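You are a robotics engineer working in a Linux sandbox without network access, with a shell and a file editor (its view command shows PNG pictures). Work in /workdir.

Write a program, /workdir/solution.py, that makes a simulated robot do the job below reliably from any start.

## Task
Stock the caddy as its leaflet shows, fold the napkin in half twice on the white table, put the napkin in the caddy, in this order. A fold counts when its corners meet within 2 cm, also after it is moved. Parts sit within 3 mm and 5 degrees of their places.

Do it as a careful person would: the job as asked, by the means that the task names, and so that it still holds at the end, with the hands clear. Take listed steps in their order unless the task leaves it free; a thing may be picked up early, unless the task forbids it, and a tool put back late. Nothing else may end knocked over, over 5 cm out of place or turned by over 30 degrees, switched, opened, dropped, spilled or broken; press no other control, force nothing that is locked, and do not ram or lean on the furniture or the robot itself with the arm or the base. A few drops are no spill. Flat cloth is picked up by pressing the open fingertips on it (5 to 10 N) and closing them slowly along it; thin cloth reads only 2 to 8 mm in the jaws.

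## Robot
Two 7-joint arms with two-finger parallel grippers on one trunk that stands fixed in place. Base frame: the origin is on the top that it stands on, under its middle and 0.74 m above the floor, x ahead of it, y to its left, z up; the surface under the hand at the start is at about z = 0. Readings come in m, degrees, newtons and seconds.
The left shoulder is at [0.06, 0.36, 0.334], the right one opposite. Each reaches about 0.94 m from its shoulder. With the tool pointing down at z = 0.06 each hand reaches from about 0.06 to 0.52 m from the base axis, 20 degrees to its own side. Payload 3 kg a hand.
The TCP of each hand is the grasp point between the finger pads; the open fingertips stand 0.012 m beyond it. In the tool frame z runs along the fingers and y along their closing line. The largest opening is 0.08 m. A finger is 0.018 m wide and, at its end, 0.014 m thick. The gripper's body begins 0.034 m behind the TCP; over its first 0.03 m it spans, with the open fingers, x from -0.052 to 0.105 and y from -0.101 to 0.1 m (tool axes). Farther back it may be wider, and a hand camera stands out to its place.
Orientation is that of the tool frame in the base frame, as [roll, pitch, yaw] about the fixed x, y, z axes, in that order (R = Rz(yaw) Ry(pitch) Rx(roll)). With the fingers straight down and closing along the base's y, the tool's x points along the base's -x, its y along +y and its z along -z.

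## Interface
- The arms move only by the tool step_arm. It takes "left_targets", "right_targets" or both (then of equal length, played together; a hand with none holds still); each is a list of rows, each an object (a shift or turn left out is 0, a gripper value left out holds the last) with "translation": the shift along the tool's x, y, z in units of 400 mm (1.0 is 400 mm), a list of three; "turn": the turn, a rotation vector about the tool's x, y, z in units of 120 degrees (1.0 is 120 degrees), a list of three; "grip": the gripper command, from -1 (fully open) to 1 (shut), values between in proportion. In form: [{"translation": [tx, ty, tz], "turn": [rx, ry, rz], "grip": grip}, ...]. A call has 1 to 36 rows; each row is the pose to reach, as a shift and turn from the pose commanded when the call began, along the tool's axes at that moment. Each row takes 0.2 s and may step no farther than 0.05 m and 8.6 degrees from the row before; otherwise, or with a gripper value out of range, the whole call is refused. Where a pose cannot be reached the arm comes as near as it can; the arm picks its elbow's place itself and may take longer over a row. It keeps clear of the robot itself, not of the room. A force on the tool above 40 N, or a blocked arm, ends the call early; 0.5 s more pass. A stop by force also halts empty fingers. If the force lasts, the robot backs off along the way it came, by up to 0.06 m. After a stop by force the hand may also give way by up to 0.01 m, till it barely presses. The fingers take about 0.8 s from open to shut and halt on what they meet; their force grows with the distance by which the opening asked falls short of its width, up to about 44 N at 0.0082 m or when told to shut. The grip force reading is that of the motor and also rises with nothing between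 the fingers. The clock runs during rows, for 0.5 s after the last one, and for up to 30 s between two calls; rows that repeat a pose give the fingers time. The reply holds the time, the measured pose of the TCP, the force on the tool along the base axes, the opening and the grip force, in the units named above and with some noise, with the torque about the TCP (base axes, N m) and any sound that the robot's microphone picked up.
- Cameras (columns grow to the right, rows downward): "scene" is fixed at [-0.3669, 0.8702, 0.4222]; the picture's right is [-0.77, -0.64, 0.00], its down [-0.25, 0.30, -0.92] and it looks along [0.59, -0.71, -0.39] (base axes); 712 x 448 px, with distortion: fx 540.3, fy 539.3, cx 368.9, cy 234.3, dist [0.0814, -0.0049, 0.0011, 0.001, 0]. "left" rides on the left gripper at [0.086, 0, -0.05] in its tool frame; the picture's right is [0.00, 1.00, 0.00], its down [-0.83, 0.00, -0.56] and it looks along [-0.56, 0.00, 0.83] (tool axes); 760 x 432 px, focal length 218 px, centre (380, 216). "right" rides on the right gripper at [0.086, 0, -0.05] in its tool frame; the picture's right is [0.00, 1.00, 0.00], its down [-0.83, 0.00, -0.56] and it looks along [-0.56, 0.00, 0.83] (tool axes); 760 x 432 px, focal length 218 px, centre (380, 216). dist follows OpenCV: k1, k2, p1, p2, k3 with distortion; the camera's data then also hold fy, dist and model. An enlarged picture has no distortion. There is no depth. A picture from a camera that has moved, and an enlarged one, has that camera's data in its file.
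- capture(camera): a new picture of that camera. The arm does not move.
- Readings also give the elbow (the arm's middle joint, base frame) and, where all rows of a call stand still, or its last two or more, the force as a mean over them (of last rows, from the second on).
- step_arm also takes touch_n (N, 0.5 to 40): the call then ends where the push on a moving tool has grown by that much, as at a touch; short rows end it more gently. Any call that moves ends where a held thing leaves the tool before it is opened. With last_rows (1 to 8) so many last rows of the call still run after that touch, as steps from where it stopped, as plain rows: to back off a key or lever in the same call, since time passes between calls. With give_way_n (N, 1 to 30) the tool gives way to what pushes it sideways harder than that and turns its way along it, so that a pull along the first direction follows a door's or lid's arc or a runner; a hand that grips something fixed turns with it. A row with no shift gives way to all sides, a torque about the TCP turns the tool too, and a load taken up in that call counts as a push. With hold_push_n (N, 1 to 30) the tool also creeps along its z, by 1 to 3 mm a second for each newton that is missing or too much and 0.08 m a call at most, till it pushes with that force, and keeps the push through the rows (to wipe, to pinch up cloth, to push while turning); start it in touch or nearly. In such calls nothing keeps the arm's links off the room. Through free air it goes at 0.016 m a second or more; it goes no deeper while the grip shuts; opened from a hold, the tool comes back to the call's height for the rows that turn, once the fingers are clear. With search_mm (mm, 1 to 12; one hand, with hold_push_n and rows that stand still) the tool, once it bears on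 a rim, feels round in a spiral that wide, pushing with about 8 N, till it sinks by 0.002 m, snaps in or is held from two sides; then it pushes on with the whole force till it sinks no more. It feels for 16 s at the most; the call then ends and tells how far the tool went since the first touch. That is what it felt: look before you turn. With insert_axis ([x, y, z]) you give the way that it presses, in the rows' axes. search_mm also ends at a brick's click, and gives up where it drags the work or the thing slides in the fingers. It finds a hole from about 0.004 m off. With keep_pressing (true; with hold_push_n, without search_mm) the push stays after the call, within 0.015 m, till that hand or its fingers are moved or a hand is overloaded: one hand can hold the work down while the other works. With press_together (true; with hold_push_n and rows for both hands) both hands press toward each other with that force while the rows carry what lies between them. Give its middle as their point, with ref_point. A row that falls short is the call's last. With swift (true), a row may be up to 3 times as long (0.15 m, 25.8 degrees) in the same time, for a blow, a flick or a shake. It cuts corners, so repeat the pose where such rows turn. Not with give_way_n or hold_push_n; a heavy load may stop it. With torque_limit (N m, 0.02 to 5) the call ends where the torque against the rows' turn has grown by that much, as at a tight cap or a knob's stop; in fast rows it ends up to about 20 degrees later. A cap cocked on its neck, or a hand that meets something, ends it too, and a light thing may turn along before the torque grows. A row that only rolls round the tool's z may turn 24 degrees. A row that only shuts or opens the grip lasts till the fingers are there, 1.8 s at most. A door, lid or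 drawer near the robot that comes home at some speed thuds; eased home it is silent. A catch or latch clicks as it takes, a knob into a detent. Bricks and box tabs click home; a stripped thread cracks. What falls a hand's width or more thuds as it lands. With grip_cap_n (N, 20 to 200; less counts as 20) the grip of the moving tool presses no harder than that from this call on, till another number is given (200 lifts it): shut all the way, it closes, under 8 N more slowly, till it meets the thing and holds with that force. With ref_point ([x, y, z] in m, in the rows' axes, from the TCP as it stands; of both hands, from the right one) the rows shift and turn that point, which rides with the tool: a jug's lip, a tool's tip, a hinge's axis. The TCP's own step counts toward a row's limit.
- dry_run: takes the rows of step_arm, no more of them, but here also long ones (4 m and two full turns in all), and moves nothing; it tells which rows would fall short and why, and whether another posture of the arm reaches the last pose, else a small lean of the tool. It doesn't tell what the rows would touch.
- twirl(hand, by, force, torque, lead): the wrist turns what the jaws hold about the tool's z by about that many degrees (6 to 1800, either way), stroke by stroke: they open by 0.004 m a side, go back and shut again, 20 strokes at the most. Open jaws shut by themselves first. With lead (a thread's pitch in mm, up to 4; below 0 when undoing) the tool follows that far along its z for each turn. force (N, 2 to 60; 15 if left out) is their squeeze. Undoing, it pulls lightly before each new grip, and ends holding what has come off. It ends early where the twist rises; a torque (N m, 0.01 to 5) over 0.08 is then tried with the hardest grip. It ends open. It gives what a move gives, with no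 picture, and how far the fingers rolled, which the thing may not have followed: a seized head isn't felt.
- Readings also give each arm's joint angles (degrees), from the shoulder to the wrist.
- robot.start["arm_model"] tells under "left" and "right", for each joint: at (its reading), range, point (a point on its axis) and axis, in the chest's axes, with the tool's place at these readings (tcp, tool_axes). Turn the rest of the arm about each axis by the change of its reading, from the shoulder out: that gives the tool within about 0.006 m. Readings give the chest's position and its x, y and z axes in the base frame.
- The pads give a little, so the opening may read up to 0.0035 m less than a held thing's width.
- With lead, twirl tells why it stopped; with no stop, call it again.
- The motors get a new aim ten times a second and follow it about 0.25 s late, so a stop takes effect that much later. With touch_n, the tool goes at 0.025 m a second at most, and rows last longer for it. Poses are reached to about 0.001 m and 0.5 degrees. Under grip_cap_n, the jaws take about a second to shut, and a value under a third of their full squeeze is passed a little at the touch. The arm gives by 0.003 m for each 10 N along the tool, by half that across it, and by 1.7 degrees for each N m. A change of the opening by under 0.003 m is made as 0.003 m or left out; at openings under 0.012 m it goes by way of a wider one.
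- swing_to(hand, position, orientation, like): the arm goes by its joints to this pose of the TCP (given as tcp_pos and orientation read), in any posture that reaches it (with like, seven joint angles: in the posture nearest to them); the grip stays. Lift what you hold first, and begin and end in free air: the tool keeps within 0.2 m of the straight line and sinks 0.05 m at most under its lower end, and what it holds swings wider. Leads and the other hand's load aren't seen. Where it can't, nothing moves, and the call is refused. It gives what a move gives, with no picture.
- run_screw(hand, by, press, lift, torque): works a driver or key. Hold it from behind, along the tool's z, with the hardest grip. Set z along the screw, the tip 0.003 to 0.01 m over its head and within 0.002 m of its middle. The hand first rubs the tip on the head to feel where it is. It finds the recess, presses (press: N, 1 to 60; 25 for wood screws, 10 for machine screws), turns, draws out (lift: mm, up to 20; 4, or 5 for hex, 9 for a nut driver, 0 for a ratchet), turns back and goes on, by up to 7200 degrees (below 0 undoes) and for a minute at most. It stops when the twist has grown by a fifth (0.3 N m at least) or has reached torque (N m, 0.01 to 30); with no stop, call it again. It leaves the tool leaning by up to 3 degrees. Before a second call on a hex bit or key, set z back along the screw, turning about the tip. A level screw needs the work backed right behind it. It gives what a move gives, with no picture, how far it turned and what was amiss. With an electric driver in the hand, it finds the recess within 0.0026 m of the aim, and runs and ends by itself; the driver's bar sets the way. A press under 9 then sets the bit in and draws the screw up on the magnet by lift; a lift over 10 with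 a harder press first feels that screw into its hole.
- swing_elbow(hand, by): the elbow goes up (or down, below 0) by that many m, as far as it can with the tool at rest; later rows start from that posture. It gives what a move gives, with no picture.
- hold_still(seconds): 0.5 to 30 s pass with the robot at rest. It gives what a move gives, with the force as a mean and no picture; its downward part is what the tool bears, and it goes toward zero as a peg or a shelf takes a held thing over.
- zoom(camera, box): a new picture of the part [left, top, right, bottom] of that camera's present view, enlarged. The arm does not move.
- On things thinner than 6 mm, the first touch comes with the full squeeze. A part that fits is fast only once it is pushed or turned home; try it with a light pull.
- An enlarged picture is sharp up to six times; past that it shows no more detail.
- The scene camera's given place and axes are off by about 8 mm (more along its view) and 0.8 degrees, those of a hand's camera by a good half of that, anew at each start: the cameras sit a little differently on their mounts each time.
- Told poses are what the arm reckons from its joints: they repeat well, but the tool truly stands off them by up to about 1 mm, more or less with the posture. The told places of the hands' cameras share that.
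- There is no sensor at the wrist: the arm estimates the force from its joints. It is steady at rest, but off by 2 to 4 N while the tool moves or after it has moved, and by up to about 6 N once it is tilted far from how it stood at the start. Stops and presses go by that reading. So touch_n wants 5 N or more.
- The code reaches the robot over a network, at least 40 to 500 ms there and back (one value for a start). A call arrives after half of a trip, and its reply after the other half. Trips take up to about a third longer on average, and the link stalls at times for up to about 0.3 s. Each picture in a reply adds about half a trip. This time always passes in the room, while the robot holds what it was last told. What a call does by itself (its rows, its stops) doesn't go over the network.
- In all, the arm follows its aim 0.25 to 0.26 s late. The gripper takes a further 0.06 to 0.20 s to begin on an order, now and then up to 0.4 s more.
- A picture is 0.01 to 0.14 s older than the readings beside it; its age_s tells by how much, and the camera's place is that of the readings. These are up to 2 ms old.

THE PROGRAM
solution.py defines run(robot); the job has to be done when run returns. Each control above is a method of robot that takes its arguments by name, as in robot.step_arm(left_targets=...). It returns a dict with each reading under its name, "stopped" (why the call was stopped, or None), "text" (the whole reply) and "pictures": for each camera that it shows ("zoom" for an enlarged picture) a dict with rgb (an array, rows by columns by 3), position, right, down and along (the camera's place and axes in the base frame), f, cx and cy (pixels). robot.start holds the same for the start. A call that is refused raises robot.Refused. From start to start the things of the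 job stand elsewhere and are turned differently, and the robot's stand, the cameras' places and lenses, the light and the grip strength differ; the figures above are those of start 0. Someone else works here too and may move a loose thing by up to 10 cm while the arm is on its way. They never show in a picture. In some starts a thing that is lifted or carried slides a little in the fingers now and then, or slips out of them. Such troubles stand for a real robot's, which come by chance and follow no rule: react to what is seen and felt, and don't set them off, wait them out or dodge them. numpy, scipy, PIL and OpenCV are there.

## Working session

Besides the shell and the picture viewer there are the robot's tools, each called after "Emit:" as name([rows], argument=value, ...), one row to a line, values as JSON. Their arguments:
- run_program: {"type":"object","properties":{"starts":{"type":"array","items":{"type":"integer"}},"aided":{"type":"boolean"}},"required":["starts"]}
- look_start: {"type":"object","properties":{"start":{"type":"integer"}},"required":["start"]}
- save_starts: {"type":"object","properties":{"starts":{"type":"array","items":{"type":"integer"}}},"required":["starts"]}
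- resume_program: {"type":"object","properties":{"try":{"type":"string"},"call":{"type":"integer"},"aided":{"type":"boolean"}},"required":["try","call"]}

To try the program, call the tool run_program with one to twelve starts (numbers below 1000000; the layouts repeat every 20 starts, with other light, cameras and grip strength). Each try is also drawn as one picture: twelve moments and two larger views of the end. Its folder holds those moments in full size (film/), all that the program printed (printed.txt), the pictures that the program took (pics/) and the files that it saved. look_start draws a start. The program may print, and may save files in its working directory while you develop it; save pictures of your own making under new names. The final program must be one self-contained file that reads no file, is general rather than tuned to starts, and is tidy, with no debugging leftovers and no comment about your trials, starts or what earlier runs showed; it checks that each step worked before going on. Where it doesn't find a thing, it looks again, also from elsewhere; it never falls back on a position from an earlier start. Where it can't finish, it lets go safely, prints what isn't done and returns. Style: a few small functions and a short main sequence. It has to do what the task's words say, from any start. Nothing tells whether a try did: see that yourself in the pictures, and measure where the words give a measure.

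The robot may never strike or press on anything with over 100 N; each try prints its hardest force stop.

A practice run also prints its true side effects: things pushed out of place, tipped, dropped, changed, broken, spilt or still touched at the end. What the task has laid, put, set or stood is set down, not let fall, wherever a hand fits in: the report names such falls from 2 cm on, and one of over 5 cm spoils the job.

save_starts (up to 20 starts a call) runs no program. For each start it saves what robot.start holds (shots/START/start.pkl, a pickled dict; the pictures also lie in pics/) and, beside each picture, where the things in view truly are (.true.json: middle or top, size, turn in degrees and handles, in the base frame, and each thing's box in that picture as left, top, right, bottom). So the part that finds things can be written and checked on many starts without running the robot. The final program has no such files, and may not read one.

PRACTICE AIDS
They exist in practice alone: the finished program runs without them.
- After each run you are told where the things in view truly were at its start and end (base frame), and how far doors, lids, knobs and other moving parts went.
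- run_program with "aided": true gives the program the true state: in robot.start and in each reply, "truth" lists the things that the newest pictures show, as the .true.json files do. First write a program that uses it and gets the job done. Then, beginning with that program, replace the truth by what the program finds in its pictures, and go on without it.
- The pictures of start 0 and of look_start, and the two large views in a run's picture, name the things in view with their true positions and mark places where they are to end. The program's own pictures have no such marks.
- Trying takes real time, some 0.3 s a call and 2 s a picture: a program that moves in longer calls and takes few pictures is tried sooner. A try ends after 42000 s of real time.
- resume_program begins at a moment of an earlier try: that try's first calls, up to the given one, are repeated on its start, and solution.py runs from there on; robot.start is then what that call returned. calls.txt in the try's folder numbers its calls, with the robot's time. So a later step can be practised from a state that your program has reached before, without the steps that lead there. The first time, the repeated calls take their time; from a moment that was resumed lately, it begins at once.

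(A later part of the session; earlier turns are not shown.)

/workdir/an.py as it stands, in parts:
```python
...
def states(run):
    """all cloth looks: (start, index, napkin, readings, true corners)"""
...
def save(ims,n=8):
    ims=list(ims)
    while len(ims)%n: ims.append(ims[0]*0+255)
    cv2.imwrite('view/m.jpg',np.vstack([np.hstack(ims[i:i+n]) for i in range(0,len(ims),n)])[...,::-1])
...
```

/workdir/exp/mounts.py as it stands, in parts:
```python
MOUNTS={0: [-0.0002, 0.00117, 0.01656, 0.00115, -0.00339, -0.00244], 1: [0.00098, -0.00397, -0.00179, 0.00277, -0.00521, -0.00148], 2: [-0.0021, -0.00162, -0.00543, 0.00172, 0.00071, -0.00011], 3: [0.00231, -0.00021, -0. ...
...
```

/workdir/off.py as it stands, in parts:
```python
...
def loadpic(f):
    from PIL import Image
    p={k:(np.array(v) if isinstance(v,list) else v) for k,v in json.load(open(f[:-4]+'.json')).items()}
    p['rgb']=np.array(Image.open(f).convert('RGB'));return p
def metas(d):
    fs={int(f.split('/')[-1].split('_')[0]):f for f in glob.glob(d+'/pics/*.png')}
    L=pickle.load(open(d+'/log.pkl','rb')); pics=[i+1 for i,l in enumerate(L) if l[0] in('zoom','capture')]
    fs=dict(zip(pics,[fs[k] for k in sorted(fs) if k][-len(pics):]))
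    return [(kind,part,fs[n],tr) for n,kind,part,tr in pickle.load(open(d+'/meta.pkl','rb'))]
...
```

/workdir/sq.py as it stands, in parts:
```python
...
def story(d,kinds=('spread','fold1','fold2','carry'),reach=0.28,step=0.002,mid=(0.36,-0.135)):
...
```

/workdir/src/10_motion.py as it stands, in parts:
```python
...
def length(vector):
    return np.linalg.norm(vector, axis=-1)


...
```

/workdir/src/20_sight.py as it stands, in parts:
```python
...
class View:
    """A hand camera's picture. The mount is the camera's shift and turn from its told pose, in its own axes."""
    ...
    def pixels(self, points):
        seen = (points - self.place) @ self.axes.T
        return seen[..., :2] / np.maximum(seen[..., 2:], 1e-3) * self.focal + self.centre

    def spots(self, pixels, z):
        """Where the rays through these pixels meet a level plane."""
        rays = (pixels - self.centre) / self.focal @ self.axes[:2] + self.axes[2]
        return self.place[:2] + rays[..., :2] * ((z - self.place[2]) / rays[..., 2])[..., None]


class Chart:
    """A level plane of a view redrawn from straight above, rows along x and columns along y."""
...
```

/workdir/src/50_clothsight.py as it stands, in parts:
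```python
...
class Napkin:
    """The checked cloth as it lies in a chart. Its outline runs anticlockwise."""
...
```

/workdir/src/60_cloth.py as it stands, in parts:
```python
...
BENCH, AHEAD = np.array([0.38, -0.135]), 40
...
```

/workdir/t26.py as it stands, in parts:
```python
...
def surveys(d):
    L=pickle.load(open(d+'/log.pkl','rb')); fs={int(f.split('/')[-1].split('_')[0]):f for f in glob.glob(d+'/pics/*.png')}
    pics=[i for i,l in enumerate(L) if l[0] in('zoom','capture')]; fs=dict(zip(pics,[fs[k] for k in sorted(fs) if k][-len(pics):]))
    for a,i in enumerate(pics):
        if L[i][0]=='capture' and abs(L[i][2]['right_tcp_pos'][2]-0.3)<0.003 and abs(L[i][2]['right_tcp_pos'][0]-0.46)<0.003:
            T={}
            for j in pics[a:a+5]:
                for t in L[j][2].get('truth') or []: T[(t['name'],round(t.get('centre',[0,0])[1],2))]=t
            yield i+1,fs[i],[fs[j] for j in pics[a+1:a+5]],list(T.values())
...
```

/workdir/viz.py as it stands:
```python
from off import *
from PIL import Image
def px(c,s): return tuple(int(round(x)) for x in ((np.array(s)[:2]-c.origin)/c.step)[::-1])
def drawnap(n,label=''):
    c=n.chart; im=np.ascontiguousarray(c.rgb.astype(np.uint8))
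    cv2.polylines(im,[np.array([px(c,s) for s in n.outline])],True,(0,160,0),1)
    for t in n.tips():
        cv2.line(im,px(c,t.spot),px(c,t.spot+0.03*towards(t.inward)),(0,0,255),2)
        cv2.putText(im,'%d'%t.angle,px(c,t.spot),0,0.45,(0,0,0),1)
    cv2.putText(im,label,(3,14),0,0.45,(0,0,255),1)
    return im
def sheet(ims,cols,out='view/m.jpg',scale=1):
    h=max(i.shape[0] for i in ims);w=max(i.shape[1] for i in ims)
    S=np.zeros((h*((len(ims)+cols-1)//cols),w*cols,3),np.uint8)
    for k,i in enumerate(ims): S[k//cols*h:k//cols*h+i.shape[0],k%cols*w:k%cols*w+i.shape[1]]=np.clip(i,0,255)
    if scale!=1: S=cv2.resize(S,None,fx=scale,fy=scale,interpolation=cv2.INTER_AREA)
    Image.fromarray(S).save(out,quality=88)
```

```bash
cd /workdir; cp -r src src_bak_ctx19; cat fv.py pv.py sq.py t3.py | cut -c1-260
```

```text
from an import *
ims=[]
for s,j,k,pf,now,c in states(sys.argv[1]):
    if k in sys.argv[2].split(',') and (len(sys.argv)<4 or str(s) in sys.argv[3:]):
        v=View(loadpic(pf),np.array(MOUNTS.get(s,[0]*6),float))
        mid=c[:,:2].mean(0) if k!='fold1' else BENCH
        if k in('close2','tray','fold2','fold3','pinch3'):
            n=Napkin(Chart(v,mid,0.25,0.004),faintest=0.18); mid=n.middle; ch=Chart(v,mid,0.125,c[:,2].min()+0.002,0.0005)
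        else: ch=Chart(v,mid,0.25,0.002,0.001)
        im=np.ascontiguousarray(ch.rgb.astype(np.uint8))
        for i,q in enumerate(c): cv2.circle(im,px(ch,q),2,(0,0,255),-1); cv2.putText(im,str(i),px(ch,q),0,0.5,(0,0,255),1)
        cv2.putText(im,f'{s}/{j} {k} {int(1000*cdist(c,c).max())}',(3,16),0,0.6,(0,200,0),2); ims.append(cv2.resize(im,(490,490),interpolation=cv2.INTER_AREA))
save(ims,4)
from sq import *
import sys
def pv(ds,cols=5,scale=0.85,kinds=None):
    ims=[]
    for d in ds:
        s=int(d.split('start')[1])
        for k,p,f,tr in metas(d):
            if k=='survey' or (kinds and k not in kinds): continue
            pic=loadpic(f); v=View(pic,np.array(MOUNTS.get(s,[0]*6),float)); im=np.ascontiguousarray(pic['rgb'])
            for t in [t for t in tr or [] if t['name']=='napkin']:
                for i,q in enumerate(t['own_corners']):
                    u=tuple(int(x) for x in v.pixels(np.array(q))); cv2.circle(im,u,2,(0,0,255),-1); cv2.putText(im,str(i),(u[0]+5+9*i,u[1]),0,0.5,(0,0,255),1)
            h,w=im.shape[:2]; im=np.ascontiguousarray(im[:432,max(0,w//2-216):w//2+216]); cv2.putText(im,f'{d[5:8]}/{s} {k}',(5,20),0,0.7,(0,255,0),2); ims.append(im)
    sheet(ims,cols,scale=scale)
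if __name__=='__main__': pv(sorted(glob.glob(f'runs/{sys.argv[1]}*')),kinds=sys.argv[2:] or None)
from viz import *
def seq(d,kinds=None,sel=slice(None),reach=0.3,step=0.002,mid=(0.38,-0.135)):
    ims=[]
    for k,p,f,tr in [m for m in metas(d) if m[0]!='survey' and (kinds is None or m[0] in kinds)][sel]:
        v=View(loadpic(f),np.zeros(6)); c=Chart(v,mid,reach,0.002,step)
        im=np.ascontiguousarray(c.rgb.astype(np.uint8))
        for t in [t for t in tr or [] if t['name']=='napkin']:
            for i,q in enumerate(t['own_corners']):
                cv2.circle(im,px(c,q),3,(0,0,255),1); cv2.putText(im,str(i),px(c,q),0,0.45,(0,0,255),1)
        cv2.putText(im,d.split('_')[-1]+' '+f.split('/')[-1][:3]+' '+k,(3,12),0,0.4,(0,255,0),1); ims.append(im)
    return ims
def drawg(im,c,g,col):
    if g is None: return
    a,b=towards(g.yaw+90)*0.03,towards(g.yaw+180)*0.025
    cv2.line(im,px(c,g.spot-a),px(c,g.spot+a),col,5); cv2.line(im,px(c,g.spot),px(c,g.spot+b),col,2)
def napof(d,i,s=None):
    k,p,f,tr=[m for m in metas(d) if m[0]!='survey'][i]
    return Napkin(Chart(View(loadpic(f),np.array(MOUNTS.get(int(d.split('start')[1]),[0]*6),float)),BENCH,0.3,0.002))
def pinches(d):
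    L=pickle.load(open(d+'/log.pkl','rb')); out=[]
    for i,(n,kw,now) in enumerate(L):
        if n=='step_arm' and kw.get('hold_push_n')==8:
            b=L[i-1][2]
            for h in SIDE:
                if h+'_targets' in kw:
                    yaw=(Rotation.from_euler('xyz',b[h+'_orientation'],degrees=True)*FLIP).as_euler('xyz',degrees=True)[2]
                    out.append((i,h,Pose(*b[h+'_tcp_pos'],yaw),now[h+'_finger_gap']))
    return out
def story(d,kinds=('spread','fold1','fold2','carry'),reach=0.28,step=0.002,mid=(0.36,-0.135)):
    M=[m for m in pickle.load(open(d+'/meta.pkl','rb'))]; ms=[(a[0],)+b for a,b in zip(M,metas(d)) if b[0] in kinds]; P=pinches(d); ims=[]
    for j,(n,k,p,f,tr) in enumerate(ms):
        c=Chart(View(loadpic(f),np.array(MOUNTS.get(int(d.split('start')[1]),[0]*6),float)),mid,reach,0.002,step)
        im=np.ascontiguousarray(c.rgb.astype(np.uint8)); nx=ms[j+1][0] if j+1<len(ms) else 1e9
        for i,h,g,gap in P:
            if n<=i<nx:
                a=towards(g.yaw+90)*0.03; cv2.line(im,px(c,g.spot-a),px(c,g.spot+a),(0,200,0) if gap>0.0011 else (0,0,0),3)
        for t in [t for t in tr or [] if t['name']=='napkin']:
            for i,q in enumerate(t['own_corners']):
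                cv2.circle(im,px(c,q),3,(0,0,255),-1); cv2.putText(im,str(i),px(c,q),0,0.55,(0,0,255),2)
        cv2.putText(im,d.split('start')[-1]+' '+k,(3,16),0,0.6,(0,0,0),2); ims.append(im)
    return ims
from sq import *
import sys
rows=[]
for s in sys.argv[2:]:
    ims=story(f'runs/{sys.argv[1]}_start{s}'); rows+=[cv2.resize(i,(195,195),interpolation=cv2.INTER_AREA) for i in ims]
    while len(rows)%10: rows.append(rows[0]*0+255)
cv2.imwrite('view/m.jpg',np.vstack([np.hstack(rows[i:i+10]) for i in range(0,len(rows),10)])[...,::-1])
```

```bash
cd /workdir; cat > u1.py <<'E'
from an import *
# rectified pictures of one kind: u1.py run kind index(0..2) reach
run,kind,idx,reach=sys.argv[1],sys.argv[2],int(sys.argv[3]),float(sys.argv[4])
S=[x for x in states(run) if x[2]==kind]
if kind.startswith('st'): S=S[idx::3]
ims=[]
for s,j,k,pf,now,c in S:
    v=View(loadpic(pf),np.array(MOUNTS.get(s,[0]*6),float))
    if kind in('st3','tray'): mid=np.array([0.328,-0.52])
    elif kind=='st2' or kind=='st1':
        from scipy.spatial.transform import Rotation
        mid=np.array(now['right_tcp_pos'][:2])
    else: mid=Napkin(Chart(v,BENCH,0.3,0.002)).middle
    ch=Chart(v,mid,reach,c[:,2].min()+0.002,reach/240)
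    im=np.ascontiguousarray(ch.rgb.astype(np.uint8))
    for i,q in enumerate(c):
        q2=v.spots(v.pixels(q),c[:,2].min()+0.002)
        cv2.circle(im,px(ch,q2),2,(0,0,255),-1); cv2.putText(im,str(i),px(ch,q2),0,0.5,(0,0,255),1)
    g=max(length(c[a]-c[b]) for a in range(4) for b in range(4) if length(c[a]-c[b])<0.12)
    cv2.putText(im,f'{s}/{j} {k} {int(1000*g)}',(3,16),0,0.6,(0,200,0),2); ims.append(im)
save(ims[:16],4)
E
python3 u1.py 108 st2 1 0.12; grep -n "MOUNTS" viz.py | head
```

```text
(no output)
```

View /workdir/view/m.jpg

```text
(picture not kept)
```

```bash
cd /workdir; for d in runs/108_start*; do echo "== $d"; sed -n '/MOUNT/,$p' $d/printed.txt | grep -E -B6 -A2 "T hang1" | grep -E "T spread|shape|pinch|hang1|landed|T fold1" | cut -c1-200; done
```

```text
== runs/108_start66
   pinch ('right', [120, -163], -52, 0, 0.0022, 36) ('left', [129, 131], -53, 0, 0.002, 36) 687
   T spread [[147, -202], [-102, -170], [-102, 151], [162, 129]] z [ 1 10  2  1] open 0.86 top 0.018
   shape [284, 332, 287, 331] [3, 4, 3, 5] 11 dg 10
   pinch ('right', [-16, -180], -54, 9, 0.0022, 25) ('left', [-1, 123], -54, 0, 0.002, 36) 722
   T hang1 [[32, -207], [32, -180], [29, 142], [54, 124]] z [60 47 32 42] open 0.11 top 0.2
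   landed [[56,-202],[56,-173],[73,146],[71,131]] [1 4 1 4] 0.027
   T fold1 [[60, -195], [58, -169], [72, 147], [70, 132]] z [1 4 1 4] open 0.52 top 0.013
== runs/108_start67
   pinch ('right', [90, -206], -52, 0, 0.0022, 29) ('left', [101, 92], -52, 0, 0.0022, 28) 386
   T spread [[-99, -173], [168, -162], [161, 169], [-106, 154]] z [ 7  5  1 12] open 0.9 top 0.012
   shape [293, 328, 296, 334] [1, 1, 2, 2] 5 dg -8
   pinch ('right', [-2, -158], -48, 7, 0.0019, 29) ('left', [-4, 146], -49, 0, 0.0022, 29) 416
   T hang1 [[10, -191], [29, -188], [20, 145], [12, 134]] z [36 36 32 33] open 0.09 top 0.2
   landed [[71,-189],[76,-184],[77,149],[73,141]] [1 7 3 1] 0.026
   T fold1 [[70, -188], [76, -183], [77, 149], [73, 141]] z [1 6 3 1] open 0.51 top 0.014
   pinch ('right', [107, -216], -51, 0, 0.0022, 27) ('left', [111, 91], -51, 0, 0.0022, 29) 1067
   T spread [[-91, -188], [173, -172], [159, 154], [-112, 139]] z [ 6  1  3 15] open 0.9 top 0.015
   shape [302, 329, 292, 335] [1, 4, 2, 1] 7 dg -2
   pinch ('right', [9, -170], -46, 0, 0.0019, 29) ('left', [-13, 135], -47, 0, 0.0022, 29) 1097
   T hang1 [[13, -190], [31, -188], [35, 139], [26, 138]] z [34 37 33 32] open 0.08 top 0.199
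   landed [[71,-189],[73,-188],[78,143],[78,141]] [1 1 7 5] 0.027
   T fold1 [[71, -189], [74, -187], [78, 143], [78, 141]] z [1 1 6 5] open 0.51 top 0.016
== runs/108_start68
   pinch ('right', [128, -156], -47, -1, 0.002, 37) ('left', [115, 140], -47, 0, 0.002, 37) 459
   T spread [[-108, -180], [162, -170], [158, 154], [-107, 146]] z [ 4  2  2 14] open 0.9 top 0.014
   shape [296, 328, 295, 334] [0, 4, 1, 1] 8 dg -5
   pinch ('right', [-8, -165], -49, 8, 0.002, 37) ('left', [-6, 138], -50, 0, 0.002, 38) 493
   T hang1 [[12, -191], [26, -184], [20, 141], [21, 134]] z [36 32 36 36] open 0.08 top 0.2
   landed [[72,-190],[79,-180],[74,146],[70,141]] [1 3 3 2] 0.027
   T fold1 [[72, -188], [78, -178], [72, 147], [69, 141]] z [1 3 3 2] open 0.51 top 0.015
   pinch ('right', [119, -138], -45, 0, 0.002, 36) ('left', [93, 156], -45, 4, 0.002, 37) 872
   T spread [[-102, 147], [165, 129], [150, -200], [-110, -183]] z [8 1 1 3] open 0.9 top 0.008
   shape [290, 331, 294, 331] [1, 3, 5, 3] 7 dg 1
   pinch ('right', [-20, -174], -53, 12, 0.002, 38) ('left', [-1, 127], -53, 0, 0.002, 35) 901
   T hang1 [[11, 137], [26, 131], [21, -196], [7, -188]] z [35 34 37 37] open 0.1 top 0.2
   landed [[70,142],[75,136],[75,-195],[72,-188]] [1 1 1 1] 0.028
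   T fold1 [[69, 143], [75, 136], [73, -194], [70, -188]] z [1 1 1 1] open 0.5 top 0.016
== runs/108_start69
   pinch ('right', [129, -180], -43, 0, 0.0022, 28) ('left', [96, 72], -43, 0, 0.0019, 30) 419
   T spread [[-102, -176], [164, -161], [160, 161], [-111, 140]] z [ 6 10  1  2] open 0.89 top 0.016
   shape [298, 324, 295, 331] [1, 4, 2, 1] 11 dg -11
   pinch ('right', [0, -160], -47, 5, 0.0019, 29) ('left', [-7, 138], -48, 0, 0.0022, 29) 451
   T hang1 [[2, -189], [25, -182], [29, 145], [3, 124]] z [36 34 32 49] open 0.1 top 0.199
   landed [[71,-190],[75,-183],[77,146],[58,126]] [ 1 13  1  1] 0.027
   T fold1 [[70, -191], [74, -183], [77, 144], [57, 127]] z [ 1 13  1  1] open 0.51 top 0.016
== runs/108_start70
   pinch ('right', [108, -187], -48, 0, 0.0022, 23) ('left', [100, 116], -48, 0, 0.0022, 21) 375
   T spread [[-96, -183], [171, -160], [166, 162], [-101, 144]] z [ 8  7  1 11] open 0.89 top 0.011
   shape [292, 324, 297, 334] [0, 2, 1, 3] 7 dg -17
   pinch ('right', [1, -163], -46, 4, 0.0022, 22) ('left', [-2, 138], -48, 0, 0.0022, 22) 406
   T hang1 [[9, -193], [31, -181], [29, 145], [14, 135]] z [36 36 30 32] open 0.09 top 0.199
   landed [[77,-188],[77,-177],[78,150],[73,140]] [3 7 4 2] 0.025
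   T fold1 [[76, -181], [77, -171], [63, 156], [60, 146]] z [3 7 3 1] open 0.51 top 0.015
   pinch ('right', [123, -166], -49, 0, 0.0022, 22) ('left', [117, 124], -49, 0, 0.0022, 22) 914
   T spread [[164, -167], [140, 156], [-84, 145], [-101, -186]] z [10 11  2  4] open 0.86 top 0.017
   shape [290, 331, 281, 333] [1, 3, 4, 4] 10 dg -4
   pinch ('right', [-1, -163], -47, 5, 0.0022, 20) ('left', [-20, 140], -47, 0, 0.0022, 22) 944
   T hang1 [[28, -193], [28, 134], [8, 138], [7, -190]] z [35 40 33 34] open 0.08 top 0.199
   landed [[77,-190],[70,136],[73,144],[77,-190]] [10 13  1  2] 0.026
   T fold1 [[75, -191], [68, 136], [71, 144], [75, -191]] z [10 13  1  2] open 0.51 top 0.015
== runs/108_start71
   pinch ('right', [100, -174], -56, 0, 0.0023, 24) ('left', [126, 120], -56, 0, 0.0021, 24) 596
   T spread [[138, -209], [150, 112], [-102, 148], [-103, -172]] z [ 4  9  4 14] open 0.87 top 0.018
   shape [279, 331, 295, 335] [6, 1, 8, 1] 7 dg 10
   pinch ('right', [-23, -181], -54, 12, 0.0021, 24) ('left', [0, 121], -54, -1, 0.0021, 24) 628
   T hang1 [[22, -195], [29, 126], [13, 138], [22, -185]] z [37 45 30 44] open 0.08 top 0.2
   landed [[76,-188],[62,130],[77,143],[66,-187]] [12 10  3  8] 0.027
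   T fold1 [[73, -188], [60, 129], [73, 142], [63, -188]] z [12 11  3  7] open 0.52 top 0.012
== runs/108_start72
   pinch ('right', [86, -199], -51, 0, 0.002, 37) ('left', [87, 87], -51, 0, 0.002, 37) 512
   T spread [[-114, -179], [145, -191], [167, 141], [-101, 144]] z [13  1  1 11] open 0.88 top 0.013
   shape [288, 329, 297, 325] [1, 4, 3, 2] 8 dg -1
   pinch ('right', [-17, -166], -53, 13, 0.002, 34) ('left', [0, 130], -52, 0, 0.002, 34) 550
   T hang1 [[13, -195], [18, -190], [31, 141], [17, 132]] z [38 35 30 31] open 0.09 top 0.2
   landed [[66,-194],[69,-177],[78,144],[73,136]] [4 1 3 2] 0.028
   T fold1 [[66, -194], [69, -177], [78, 144], [73, 136]] z [4 1 3 2] open 0.51 top 0.017
== runs/108_start73
   pinch ('right', [136, -163], -49, 0, 0.002, 26) ('left', [132, 132], -49, 0, 0.002, 26) 423
   T spread [[162, -182], [-104, -180], [-107, 147], [164, 147]] z [1 8 7 1] open 0.92 top 0.008
   shape [298, 334, 296, 330] [1, 4, 2, 0] 6 dg -2
   pinch ('right', [-3, -171], -50, 4, 0.002, 26) ('left', [-2, 133], -50, 0, 0.002, 26) 451
   T hang1 [[32, -191], [18, -189], [25, 139], [28, 137]] z [33 32 32 31] open 0.08 top 0.199
   landed [[77,-188],[76,-186],[72,145],[78,145]] [2 1 1 2] 0.026
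   T fold1 [[76, -188], [75, -187], [72, 145], [79, 144]] z [2 1 1 2] open 0.52 top 0.014
   pinch ('right', [121, -198], -44, 0, 0.002, 26) ('left', [91, 88], -44, 0, 0.002, 26) 880
   T spread [[154, 158], [-113, 144], [-103, -181], [163, -165]] z [ 6 19  2  1] open 0.9 top 0.019
   shape [292, 333, 296, 328] [2, 6, 5, 1] 9 dg -14
   pinch ('right', [-4, -161], -47, 7, 0.002, 26) ('left', [-5, 140], -47, 0, 0.002, 26) 912
   T hang1 [[36, 139], [20, 133], [8, -191], [23, -187]] z [37 31 37 37] open 0.1 top 0.199
   landed [[73,143],[72,137],[68,-194],[77,-186]] [8 4 1 1] 0.026
   T fold1 [[73, 141], [73, 136], [67, -195], [75, -187]] z [7 3 1 1] open 0.5 top 0.019
== runs/108_start74
   pinch ('right', [125, -158], -47, 0, 0.0019, 33) ('left', [111, 136], -47, 0, 0.0019, 34) 444
   T spread [[-104, -180], [168, -175], [165, 156], [-103, 146]] z [ 8  1  1 13] open 0.9 top 0.013
   shape [297, 331, 295, 330] [1, 1, 4, 3] 10 dg -9
   pinch ('right', [-2, -165], -49, 5, 0.0019, 34) ('left', [-1, 136], -49, 0, 0.0019, 34) 480
   T hang1 [[22, -192], [23, -187], [34, 144], [33, 137]] z [33 32 32 32] open 0.08 top 0.198
   landed [[74,-189],[79,-184],[77,148],[76,142]] [1 1 7 4] 0.026
   T fold1 [[73, -189], [78, -184], [74, 148], [75, 142]] z [1 1 7 5] open 0.52 top 0.011
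== runs/108_start75
   pinch ('right', [127, -144], -46, 0, 0.002, 31) ('left', [109, 145], -46, 1, 0.002, 31) 530
   T spread [[-112, 145], [-105, -184], [163, -188], [151, 137]] z [2 6 4 5] open 0.9 top 0.016
   shape [295, 332, 296, 331] [2, 1, 14, 1] 14 dg 1
   pinch ('right', [-3, -172], -51, 4, 0.002, 31) ('left', [-1, 131], -50, 0, 0.002, 31) 564
   T hang1 [[15, 139], [16, -188], [26, -194], [39, 133]] z [38 30 32 37] open 0.09 top 0.199
   landed [[66,143],[77,-183],[77,-191],[75,137]] [1 1 3 4] 0.027
   T fold1 [[66, 143], [76, -184], [76, -191], [74, 138]] z [1 1 3 5] open 0.51 top 0.016
== runs/108_start76
   pinch ('right', [134, -164], -48, 0, 0.002, 32) ('left', [126, 126], -48, 0, 0.002, 24) 627
   T spread [[-108, -178], [-116, 138], [165, 145], [159, -183]] z [ 3 13  1  5] open 0.9 top 0.013
   shape [296, 335, 294, 326] [1, 2, 6, 1] 8 dg -8
   pinch ('right', [-9, -165], -51, 9, 0.002, 31) ('left', [-1, 135], -50, 0, 0.002, 31) 657
   T hang1 [[6, -192], [22, 128], [26, 138], [27, -191]] z [36 50 33 33] open 0.1 top 0.2
   landed [[73,-189],[53,130],[74,143],[78,-186]] [1 3 2 5] 0.027
   T fold1 [[72, -188], [52, 130], [73, 143], [77, -185]] z [1 3 2 5] open 0.51 top 0.017
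== runs/108_start77
   pinch ('right', [61, -225], -56, 0, 0.002, 36) ('left', [103, 50], -56, 0, 0.002, 29) 429
   T spread [[-105, -175], [162, -175], [163, 156], [-103, 156]] z [4 1 1 6] open 0.9 top 0.008
   shape [299, 325, 293, 332] [0, 4, 1, 0] 7 dg 2
   pinch ('right', [-3, -161], -49, 7, 0.002, 31) ('left', [-5, 139], -51, 0, 0.002, 36) 478
   T hang1 [[14, -189], [28, -188], [24, 141], [16, 141]] z [33 33 32 32] open 0.08 top 0.199
   landed [[77,-185],[78,-186],[77,145],[72,146]] [1 2 2 1] 0.026
   T fold1 [[77, -185], [77, -186], [76, 145], [70, 147]] z [1 2 2 1] open 0.51 top 0.016
```

```bash
cd /workdir; cat > u2.py <<'E'
from an import *
# last spread picture before each fold 1
S=states(sys.argv[1]); ims=[]
for i,(s,j,k,pf,now,c) in enumerate(S):
    if k=='hang1':
        s,j,k,pf,now,c=S[i-1]; c2=S[i+1][5]
        v=View(loadpic(pf),np.array(MOUNTS.get(s,[0]*6),float)); ch=Chart(v,c[:,:2].mean(0),0.24,0.002,0.001)
        im=np.ascontiguousarray(ch.rgb.astype(np.uint8))
        for n,q in enumerate(c):
            q2=v.spots(v.pixels(q),0.002); cv2.circle(im,px(ch,q2),2,(0,0,255),-1); cv2.putText(im,f'{n}:{q[2]*1000:.0f}',px(ch,q2),0,0.5,(0,0,255),1)
        g={f'{a}{b}':int(1000*length(c2[a]-c2[b])) for a in range(4) for b in range(a+1,4) if length(c2[a]-c2[b])<0.12}
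        cv2.putText(im,f'{s}/{j} {g}',(3,16),0,0.6,(0,150,0),2); ims.append(im)
save(ims[:16],4)
E
python3 u2.py 108
```

```text
(no output)
```

View /workdir/view/m.jpg

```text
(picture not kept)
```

```bash
cd /workdir; for s in 69 71 76; do d=runs/108_start$s; echo "== $d"; sed -n '/MOUNT/,/hang1/p' $d/printed.txt | grep -E "T spread|pinch|hang1|taut|TROUBLE" | cut -c1-160; done
```

```text
== runs/108_start69
   T spread [[-153, -157], [-57, -116], [95, -76], [-89, -47]] z [4 1 1 6] open 0.22 top 0.069
   pinch ('left', [51, -66], -155, 0, 0.0022, 29) 307
   T spread [[79, -130], [137, 62], [142, 314], [56, 116]] z [18  1 68  1] open 0.32 top 0.078
   pinch ('right', [46, -41], 81, 1, 0.0019, 29) 335
   taut 0.380 [-6, 5]
   T spread [[-28, -214], [107, 71], [-126, 230], [17, -29]] z [ 1  1 32  1] open 0.58 top 0.048
   pinch ('right', [89, 54], 33, 0, 0.0034, 29) 380
   taut 0.261 [-5, 5]
   T spread [[164, -191], [-84, -155], [-101, 120], [95, 91]] z [ 1  5  4 10] open 0.76 top 0.024
   pinch ('right', [129, -180], -43, 0, 0.0022, 28) ('left', [96, 72], -43, 0, 0.0019, 30) 419
   taut 0.269 [-4, 4]
   T spread [[-102, -176], [164, -161], [160, 161], [-111, 140]] z [ 6 10  1  2] open 0.89 top 0.016
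   pinch ('right', [0, -160], -47, 5, 0.0019, 29) ('left', [-7, 138], -48, 0, 0.0022, 29) 451
   T hang1 [[2, -189], [25, -182], [29, 145], [3, 124]] z [36 34 32 49] open 0.1 top 0.199
== runs/108_start71
   T spread [[-153, -157], [-57, -116], [95, -76], [-89, -47]] z [4 1 1 6] open 0.22 top 0.069
   pinch ('left', [51, -65], -155, 0, 0.0021, 24) 271
   T spread [[138, -129], [130, 43], [138, 316], [30, 125]] z [13  1 71  1] open 0.35 top 0.079
   pinch ('right', [58, -33], 80, 0, 0.0027, 23) 296
   T spread [[120, -132], [131, 43], [138, 316], [26, 122]] z [13  1 71  1] open 0.37 top 0.079
   pinch ('right', [29, 18], 55, 8, 0.0029, 24) 329
   taut 0.307 [-4, 6]
   T spread [[2, -206], [-37, -69], [-117, 230], [-72, -65]] z [10  1 26  1] open 0.33 top 0.048
TROUBLE the napkin cannot be handled where it lies
   T spread [[2, -206], [-37, -69], [-105, 248], [-72, -65]] z [10  1 10  1] open 0.34 top 0.028
   pinch ('left', [-136, -50], -160, 0, 0.0021, 24) 374
   T spread [[111, 167], [-17, 85], [78, 37], [125, 223]] z [ 1  1  3 24] open 0.23 top 0.083
TROUBLE the napkin cannot be handled where it lies
   T spread [[111, 167], [-17, 85], [78, 37], [125, 223]] z [ 1  1  3 24] open 0.23 top 0.083
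TROUBLE the napkin cannot be handled where it lies
   T spread [[112, 166], [-17, 85], [79, 35], [119, 195]] z [ 2  1  1 21] open 0.24 top 0.063
   pinch ('left', [-3, 133], 6, 0, 0.0027, 24) 411
   T spread [[76, 44], [119, 284], [39, 185], [143, -63]] z [14 43  1  1] open 0.35 top 0.084
   pinch ('right', [82, 32], 82, 0, 0.0017, 24) 454
   taut 0.306 [-3, 7]
   T spread [[88, 95], [-113, 193], [-135, 15], [-54, -29]] z [ 1 17  1  1] open 0.57 top 0.056
   pinch ('right', [98, 74], 15, 0, 0.0025, 24) 489
   taut 0.259 [-2, 4]
   T spread [[-97, -151], [-139, 100], [44, 124], [48, -172]] z [ 3  1 11 39] open 0.54 top 0.039
   pinch ('right', [17, -177], -50, 0, 0.0021, 24) ('left', [5, 107], -50, 0, 0.0021, 24) 532
   taut 0.311 [-2, 3]
   T spread [[104, -212], [139, 105], [-101, 150], [-110, -158]] z [14 13  5 26] open 0.81 top 0.026
   pinch ('right', [75, -195], -56, 0, 0.0021, 24) ('left', [112, 96], -57, 0, 0.0021, 19) 566
   taut 0.306 [-2, 5]
   T spread [[-97, -185], [-106, 135], [165, 136], [127, -183]] z [ 7 12  2 12] open 0.84 top 0.022
   pinch ('right', [100, -174], -56, 0, 0.0023, 24) ('left', [126, 120], -56, 0, 0.0021, 24) 596
   taut 0.304 [-2, 4]
   T spread [[138, -209], [150, 112], [-102, 148], [-103, -172]] z [ 4  9  4 14] open 0.87 top 0.018
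   pinch ('right', [-23, -181], -54, 12, 0.0021, 24) ('left', [0, 121], -54, -1, 0.0021, 24) 628
   T hang1 [[22, -195], [29, 126], [13, 138], [22, -185]] z [37 45 30 44] open 0.08 top 0.2
== runs/108_start76
   T spread [[-154, -157], [-57, -116], [95, -76], [-89, -47]] z [4 1 1 6] open 0.22 top 0.069
   pinch ('left', [51, -66], -155, 0, 0.002, 31) 250
   T spread [[152, -121], [120, 78], [139, 317], [51, 131]] z [20  1 70  1] open 0.42 top 0.081
   pinch ('right', [43, 2], 78, 3, 0.0024, 31) 274
   taut 0.333 [-6, 3]
   T spread [[46, -200], [19, -42], [-128, 226], [14, -31]] z [12  3 33  1] open 0.31 top 0.049
TROUBLE the napkin cannot be handled where it lies
   T spread [[46, -200], [19, -42], [-117, 240], [14, -31]] z [12  3  9  1] open 0.34 top 0.024
   pinch ('left', [25, -171], -81, 0, 0.002, 30) 316
   T spread [[139, 253], [104, 51], [-88, -47], [148, 43]] z [53  1  8  1] open 0.39 top 0.081
   pinch ('right', [8, 21], -23, 27, 0.002, 31) 338
   taut 0.338 [-4, 5]
   T spread [[-77, 199], [55, 3], [-83, -192], [45, 3]] z [24  1  2  2] open 0.42 top 0.052
   pinch ('right', [19, 0], -14, 15, 0.0027, 31) 371
   taut 0.253 [-4, 3]
   T spread [[-91, 81], [-93, -174], [105, -245], [-92, -184]] z [15  9  1  8] open 0.38 top 0.034
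   pinch ('left', [-114, 17], -135, 0, 0.002, 30) 405
   T spread [[94, 254], [126, 81], [58, -12], [117, 142]] z [1 1 3 1] open 0.25 top 0.085
   pinch ('right', [59, 36], 20, 0, 0.0017, 31) 430
   taut 0.357 [-6, 4]
   T spread [[-56, 279], [105, -12], [-95, -120], [22, 109]] z [1 1 1 1] open 0.49 top 0.054
   pinch ('right', [77, 21], 59, 0, 0.002, 31) 464
   taut 0.283 [-3, 2]
   T spread [[-37, 79], [-122, -192], [94, -82], [-108, 6]] z [24  1  1  2] open 0.43 top 0.038
   pinch ('left', [57, -82], -198, 0, 0.002, 32) 502
   T spread [[41, -36], [46, 59], [133, 292], [51, 23]] z [ 1  3 56  5] open 0.29 top 0.085
   pinch ('right', [135, 47], 25, 0, 0.0041, 30) 534
   T spread [[56, -43], [44, 57], [133, 292], [62, 3]] z [ 1  8 56  1] open 0.29 top 0.085
   pinch ('right', [34, 51], 8, 7, 0.0109, 29) 558
   taut 0.248 [-6, 5]
   T spread [[-129, -188], [-183, -23], [-109, 208], [132, 5]] z [ 1  1 24  9] open 0.64 top 0.053
   pinch ('right', [100, -6], -6, 0, 0.002, 31) 591
   taut 0.303 [-2, 4]
   T spread [[168, -180], [139, 138], [-136, 140], [-105, -176]] z [ 1 17  2 15] open 0.89 top 0.029
   pinch ('right', [134, -164], -48, 0, 0.002, 32) ('left', [126, 126], -48, 0, 0.002, 24) 627
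   taut 0.302 [-2, 3]
   T spread [[-108, -178], [-116, 138], [165, 145], [159, -183]] z [ 3 13  1  5] open 0.9 top 0.013
   pinch ('right', [-9, -165], -51, 9, 0.002, 31) ('left', [-1, 135], -50, 0, 0.002, 31) 657
   T hang1 [[6, -192], [22, 128], [26, 138], [27, -191]] z [36 50 33 33] open 0.1 top 0.2
```

```bash
cd /workdir; for d in runs/108_start*; do echo "== $d"; sed -n '/MOUNT/,$p' $d/printed.txt | grep -E -A1 "overhang|   fold1b |pinched|   down |swept|brushed|GAPS fold2|T st1" | grep -E "overhang|   fold1b |pinch|   down |swept|brushed|GAPS fold2" | cut -c1-130; done
```

```text
== runs/108_start66
   overhang -5.8
   fold1b [[-78,110],[-73,85],[-54,-226],[-52,-214]] [1 3 1 3] 0.012
   pinch ('right', [-29, -185], 46, 0, 0.0024, 36) ('left', [88, -176], 46, 33, 0.0033, 36) 799
   pinched [[-76,108],[-72,84],[-50,-200],[-50,-188]] [ 1  4  2 36] 0.036
   down [[-76,112],[-71,85],[-72,48],[-76,71]] [ 2  2 22 50] 0.05
   swept [[-76,111],[-71,85],[-84,113],[-83,116]] [ 1  2 10  1] 0.019
   brushed [[-89,113],[-77,88],[-99,117],[-98,115]] [1 2 1 1] 0.017
   brushed [[-103,112],[-87,90],[-111,112],[-111,113]] [1 2 2 1] 0.017
   GAPS fold2 {'01': 27, '02': 7, '03': 8, '12': 33, '13': 34, '23': 1}
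== runs/108_start67
   overhang 1.8
   fold1b [[96,-207],[100,-203],[74,131],[72,123]] [1 6 3 1] 0.013
   pinched [[95,-173],[87,-171],[78,126],[75,119]] [ 3 37  3  1] 0.037
   down [[77,73],[69,85],[86,121],[78,118]] [15 47  3  2] 0.047
   swept [[79,54],[61,111],[85,121],[78,118]] [ 6 26  3  2] 0.031
   brushed [[76,112],[71,122],[85,122],[78,118]] [15  3  3  1] 0.016
   brushed [[77,112],[71,122],[85,122],[78,118]] [14  3  3  1] 0.016
   GAPS fold2 {'01': 16, '02': 17, '03': 14, '12': 14, '13': 8, '23': 7}
   overhang 0.0
== runs/108_start68
   overhang 2.9
   fold1b [[98,-206],[103,-198],[73,128],[70,123]] [1 3 3 2] 0.014
   pinched [[95,-175],[83,-174],[76,126],[73,119]] [ 1 25  3  2] 0.029
   down [[76,71],[64,78],[75,125],[73,119]] [16 38  5  4] 0.042
   swept [[77,68],[70,122],[75,125],[73,119]] [ 5 12  3  2] 0.026
   brushed [[75,119],[75,125],[73,126],[73,120]] [16  4  4  2] 0.016
   brushed [[75,119],[75,125],[75,127],[73,120]] [15  4  4  2] 0.016
   GAPS fold2 {'01': 12, '02': 13, '03': 13, '12': 1, '13': 5, '23': 7}
   overhang -0.6
   fold1b [[-52,-219],[-57,-212],[-93,109],[-89,104]] [1 1 1 1] 0.015
   pinch ('right', [-35, -180], 46, 0, 0.0031, 36) ('left', [84, -170], 45, 33, 0.0031, 36) 974
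   pinched [[-45,-181],[-54,-182],[-95,105],[-87,103]] [16 10  1  1] 0.027
   down [[-66,60],[-75,58],[-104,95],[-87,102]] [30 24  1  1] 0.039
   swept [[-77,109],[-89,113],[-102,98],[-88,109]] [ 5 17  1  1] 0.056
   brushed [[-76,168],[-100,153],[-106,124],[-93,137]] [ 5 12  1  1] 0.026
   brushed [[-111,178],[-124,152],[-114,126],[-110,143]] [ 7 12  1  1] 0.028
   GAPS fold2 {'01': 29, '02': 52, '03': 34, '12': 31, '13': 20, '23': 18}
== runs/108_start69
   overhang 1.4
   fold1b [[96,-208],[98,-200],[79,127],[61,108]] [ 1 13  1  1] 0.015
   pinch ('right', [-36, -180], 44, 0, 0.0037, 29) ('left', [83, -174], 44, 33, 0.0025, 29) 523
   pinched [[93,-174],[91,-172],[82,124],[62,106]] [ 1 38  1  1] 0.038
   down [[79,69],[76,83],[82,122],[63,103]] [15 49  3  0] 0.049
   swept [[76,105],[77,126],[82,121],[63,103]] [24  5  1  1] 0.024
   brushed [[76,119],[77,126],[82,122],[63,103]] [16  3  1  1] 0.016
   brushed [[76,119],[77,126],[82,122],[63,103]] [16  3  1  1] 0.016
   GAPS fold2 {'01': 14, '02': 16, '03': 25, '12': 6, '13': 26, '23': 26}
== runs/108_start70
   overhang 3.6
   fold1b [[100,-209],[100,-198],[78,130],[75,121]] [2 7 3 1] 0.014
   pinched [[98,-174],[93,-172],[81,126],[78,117]] [ 2 34  3  2] 0.034
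   down [[77,75],[71,86],[82,126],[78,116]] [16 45  5  3] 0.046
   swept [[75,114],[72,123],[81,126],[78,117]] [16  5  3  1] 0.016
   brushed [[75,116],[72,123],[81,126],[78,117]] [14  4  2  1] 0.015
   brushed [[75,116],[72,123],[81,126],[78,117]] [14  4  2  1] 0.015
   GAPS fold2 {'01': 12, '02': 17, '03': 13, '12': 10, '13': 9, '23': 9}
   overhang -0.7
   fold1b [[-89,107],[-54,-211],[-59,-218],[-91,108]] [11 14  1  2] 0.014
   pinched [[-86,106],[-59,-179],[-58,-178],[-87,107]] [11  7  1  2] 0.024
   down [[-85,107],[-84,60],[-83,59],[-85,107]] [ 5 22 17  2] 0.038
   swept [[-85,107],[-88,102],[-87,91],[-85,107]] [ 3 19 23  2] 0.023
   brushed [[-85,107],[-90,109],[-89,106],[-85,107]] [ 2  8 15  1] 0.017
   brushed [[-85,107],[-89,110],[-89,106],[-85,107]] [ 2  8 15  1] 0.017
== runs/108_start71
   overhang -0.7
   fold1b [[-85,103],[-42,-206],[-55,-220],[-77,103]] [13 10  3  8] 0.013
   pinched [[-82,103],[-43,-182],[-56,-182],[-74,102]] [12 20  1  8] 0.021
   down [[-82,103],[-66,62],[-80,57],[-73,103]] [13 35 14  8] 0.035
   swept [[-82,105],[-72,101],[-83,88],[-74,103]] [11  8 25  8] 0.025
   brushed [[-82,122],[-70,114],[-85,126],[-77,120]] [2 2 4 1] 0.014
   brushed [[-82,122],[-70,113],[-85,126],[-77,120]] [2 2 3 1] 0.014
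   GAPS fold2 {'01': 14, '02': 9, '03': 4, '12': 20, '13': 10, '23': 13}
== runs/108_start72
   overhang 0.6
   fold1b [[87,-210],[96,-208],[80,127],[76,119]] [3 1 3 2] 0.017
   pinch ('right', [-38, -177], 43, 0, 0.0033, 38) ('left', [81, -174], 43, 33, 0.0026, 37) 629
   pinched [[87,-173],[85,-174],[84,124],[78,117]] [ 4 16  2  2] 0.03
   down [[71,71],[68,73],[84,120],[79,115]] [19 29  3  2] 0.044
   swept [[70,116],[69,115],[85,121],[79,115]] [15 12  3  1] 0.024
   brushed [[72,118],[72,120],[85,121],[79,115]] [13 11  3  1] 0.015
   brushed [[72,118],[72,120],[85,121],[79,115]] [13 11  3  1] 0.015
   GAPS fold2 {'01': 2, '02': 15, '03': 13, '12': 15, '13': 12, '23': 8}
== runs/108_start73
   overhang -0.3
   fold1b [[-89,105],[-88,105],[-53,-218],[-58,-219]] [2 1 1 2] 0.011
   pinched [[-78,103],[-77,103],[-46,-182],[-42,-183]] [ 2  1 15 21] 0.024
   down [[-78,102],[-77,103],[-69,61],[-65,62]] [ 1  1 29 36] 0.036
   swept [[-78,102],[-77,103],[-79,95],[-75,119]] [1 1 4 6] 0.02
   brushed [[-78,102],[-77,103],[-74,94],[-82,121]] [1 1 4 1] 0.017
   brushed [[-78,102],[-77,103],[-74,94],[-82,121]] [1 1 4 1] 0.017
   GAPS fold2 {'01': 1, '02': 9, '03': 20, '12': 9, '13': 19, '23': 29}
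   overhang 2.5
   fold1b [[71,123],[70,119],[92,-212],[98,-204]] [7 2 1 1] 0.016
   pinched [[73,121],[73,116],[88,-173],[90,-180]] [ 7  2  2 33] 0.033
   down [[79,114],[75,113],[72,74],[73,78]] [ 7  3 14 45] 0.045
   swept [[79,114],[75,113],[70,88],[72,117]] [ 7  2 23 10] 0.03
   brushed [[79,114],[75,113],[71,101],[73,116]] [ 6  2 22  9] 0.022
   brushed [[79,114],[75,113],[71,103],[73,116]] [ 6  2 22  9] 0.022
   GAPS fold2 {'01': 5, '02': 21, '03': 7, '12': 23, '13': 8, '23': 19}
== runs/108_start74
   overhang 1.1
   fold1b [[98,-208],[103,-204],[78,128],[79,123]] [1 1 7 5] 0.008
   pinched [[98,-175],[100,-175],[80,125],[80,121]] [1 5 7 5] 0.02
   down [[82,72],[84,73],[80,125],[81,120]] [15 19  7  5] 0.035
   swept [[80,113],[82,121],[80,125],[81,120]] [16 14  5  4] 0.017
   brushed [[80,118],[82,123],[80,125],[81,120]] [12 12  5  4] 0.014
   brushed [[80,118],[82,123],[80,125],[81,120]] [11 12  5  4] 0.013
   GAPS fold2 {'01': 5, '02': 8, '03': 7, '12': 7, '13': 8, '23': 5}
== runs/108_start75
   overhang -1.0
   fold1b [[-45,-218],[-91,100],[-91,108],[-54,-213]] [1 1 3 6] 0.015
   pinched [[-44,-185],[-88,99],[-87,107],[-51,-185]] [26  1  3 36] 0.036
   down [[-73,61],[-86,100],[-84,107],[-79,66]] [40  2  4 48] 0.048
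   swept [[-83,96],[-86,100],[-85,108],[-87,103]] [6 1 3 3] 0.018
   brushed [[-85,101],[-87,100],[-85,108],[-88,104]] [5 1 3 3] 0.015
   brushed [[-86,102],[-87,100],[-85,108],[-88,104]] [5 1 3 3] 0.014
   GAPS fold2 {'01': 4, '02': 6, '03': 3, '12': 7, '13': 4, '23': 5}
== runs/108_start76
   overhang 0.8
   fold1b [[100,-205],[55,111],[74,124],[104,-202]] [1 3 1 5] 0.017
   pinched [[96,-170],[58,107],[78,120],[100,-172]] [1 3 2 5] 0.022
   down [[72,73],[58,107],[77,120],[75,73]] [14  2  1 19] 0.037
   swept [[73,104],[58,107],[77,120],[75,116]] [19  2  1 16] 0.023
   brushed [[73,114],[59,107],[77,120],[75,121]] [13  2  1 10] 0.016
   brushed [[73,114],[59,107],[77,120],[75,121]] [13  2  1 10] 0.016
   GAPS fold2 {'01': 19, '02': 14, '03': 8, '12': 22, '13': 22, '23': 9}
== runs/108_start77
   overhang -1.2
   fold1b [[-95,99],[-93,101],[-54,-223],[-49,-224]] [1 1 2 1] 0.016
   pinched [[-92,98],[-89,99],[-53,-195],[-30,-184]] [ 1  1 31  3] 0.032
   down [[-91,99],[-89,101],[-83,46],[-60,49]] [ 1  1 47 18] 0.047
   swept [[-92,98],[-89,101],[-92,99],[-66,86]] [ 1  1  8 23] 0.024
   brushed [[-92,98],[-89,101],[-92,101],[-75,98]] [ 1  1  8 17] 0.017
   brushed [[-94,112],[-92,115],[-97,116],[-83,122]] [1 1 5 4] 0.015
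   GAPS fold2 {'01': 3, '02': 7, '03': 21, '12': 6, '13': 20, '23': 19}
```

```bash
cd /workdir; cat > u3.py <<'E'
from an import *
run,kind=sys.argv[1],sys.argv[2]
S=[x for x in states(run) if x[2]==kind]
ims=[]
for s,j,k,pf,now,c in S[int(sys.argv[3]):]:
    v=View(loadpic(pf),np.array(MOUNTS.get(s,[0]*6),float))
    z=0.002 if kind!='st3' else 0.008
    ch=Chart(v,c[:,:2].mean(0),0.05,z,0.05/160)
    im=np.ascontiguousarray(np.clip(ch.rgb*1.3,0,255).astype(np.uint8))
    for i,q in enumerate(c):
        q2=v.spots(v.pixels(q),z)
        cv2.circle(im,px(ch,q2),2,(0,0,255),-1); cv2.putText(im,f'{i}:{q[2]*1000:.0f}',px(ch,q2),0,0.4,(0,0,255),1)
    g=cdist(c,c).max()
    cv2.putText(im,f'{s}/{j} {int(1000*g)}',(3,16),0,0.6,(0,200,0),2); ims.append(im)
save(ims[:36],6)
E
python3 u3.py 108 st2 0
```

```text
(no output)
```

View /workdir/view/m.jpg

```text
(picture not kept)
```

```bash
cd /workdir
cat > u4.py <<'E'
from sq import *
import sys
rows=[]
for s in sys.argv[2:]:
    ims=story(f'runs/{sys.argv[1]}_start{s}',kinds=('spread','fold1','fold2','fetch'))
    ks=[m[0] for m in metas(f'runs/{sys.argv[1]}_start{s}') if m[0] in ('spread','fold1','fold2','fetch')]
    i=len(ks)-1-ks[::-1].index('fetch') if s!='73' else ks.index('fetch')+2
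    rows+=[cv2.resize(x,(195,195),interpolation=cv2.INTER_AREA) for x in ims[i:i+20]]
    while len(rows)%10: rows.append(rows[0]*0+255)
cv2.imwrite('view/m.jpg',np.vstack([np.hstack(rows[i:i+10]) for i in range(0,len(rows),10)])[...,::-1])
E
python3 u4.py 108 67 69 71 72 74
```

```text
(no output)
```

View /workdir/view/m.jpg

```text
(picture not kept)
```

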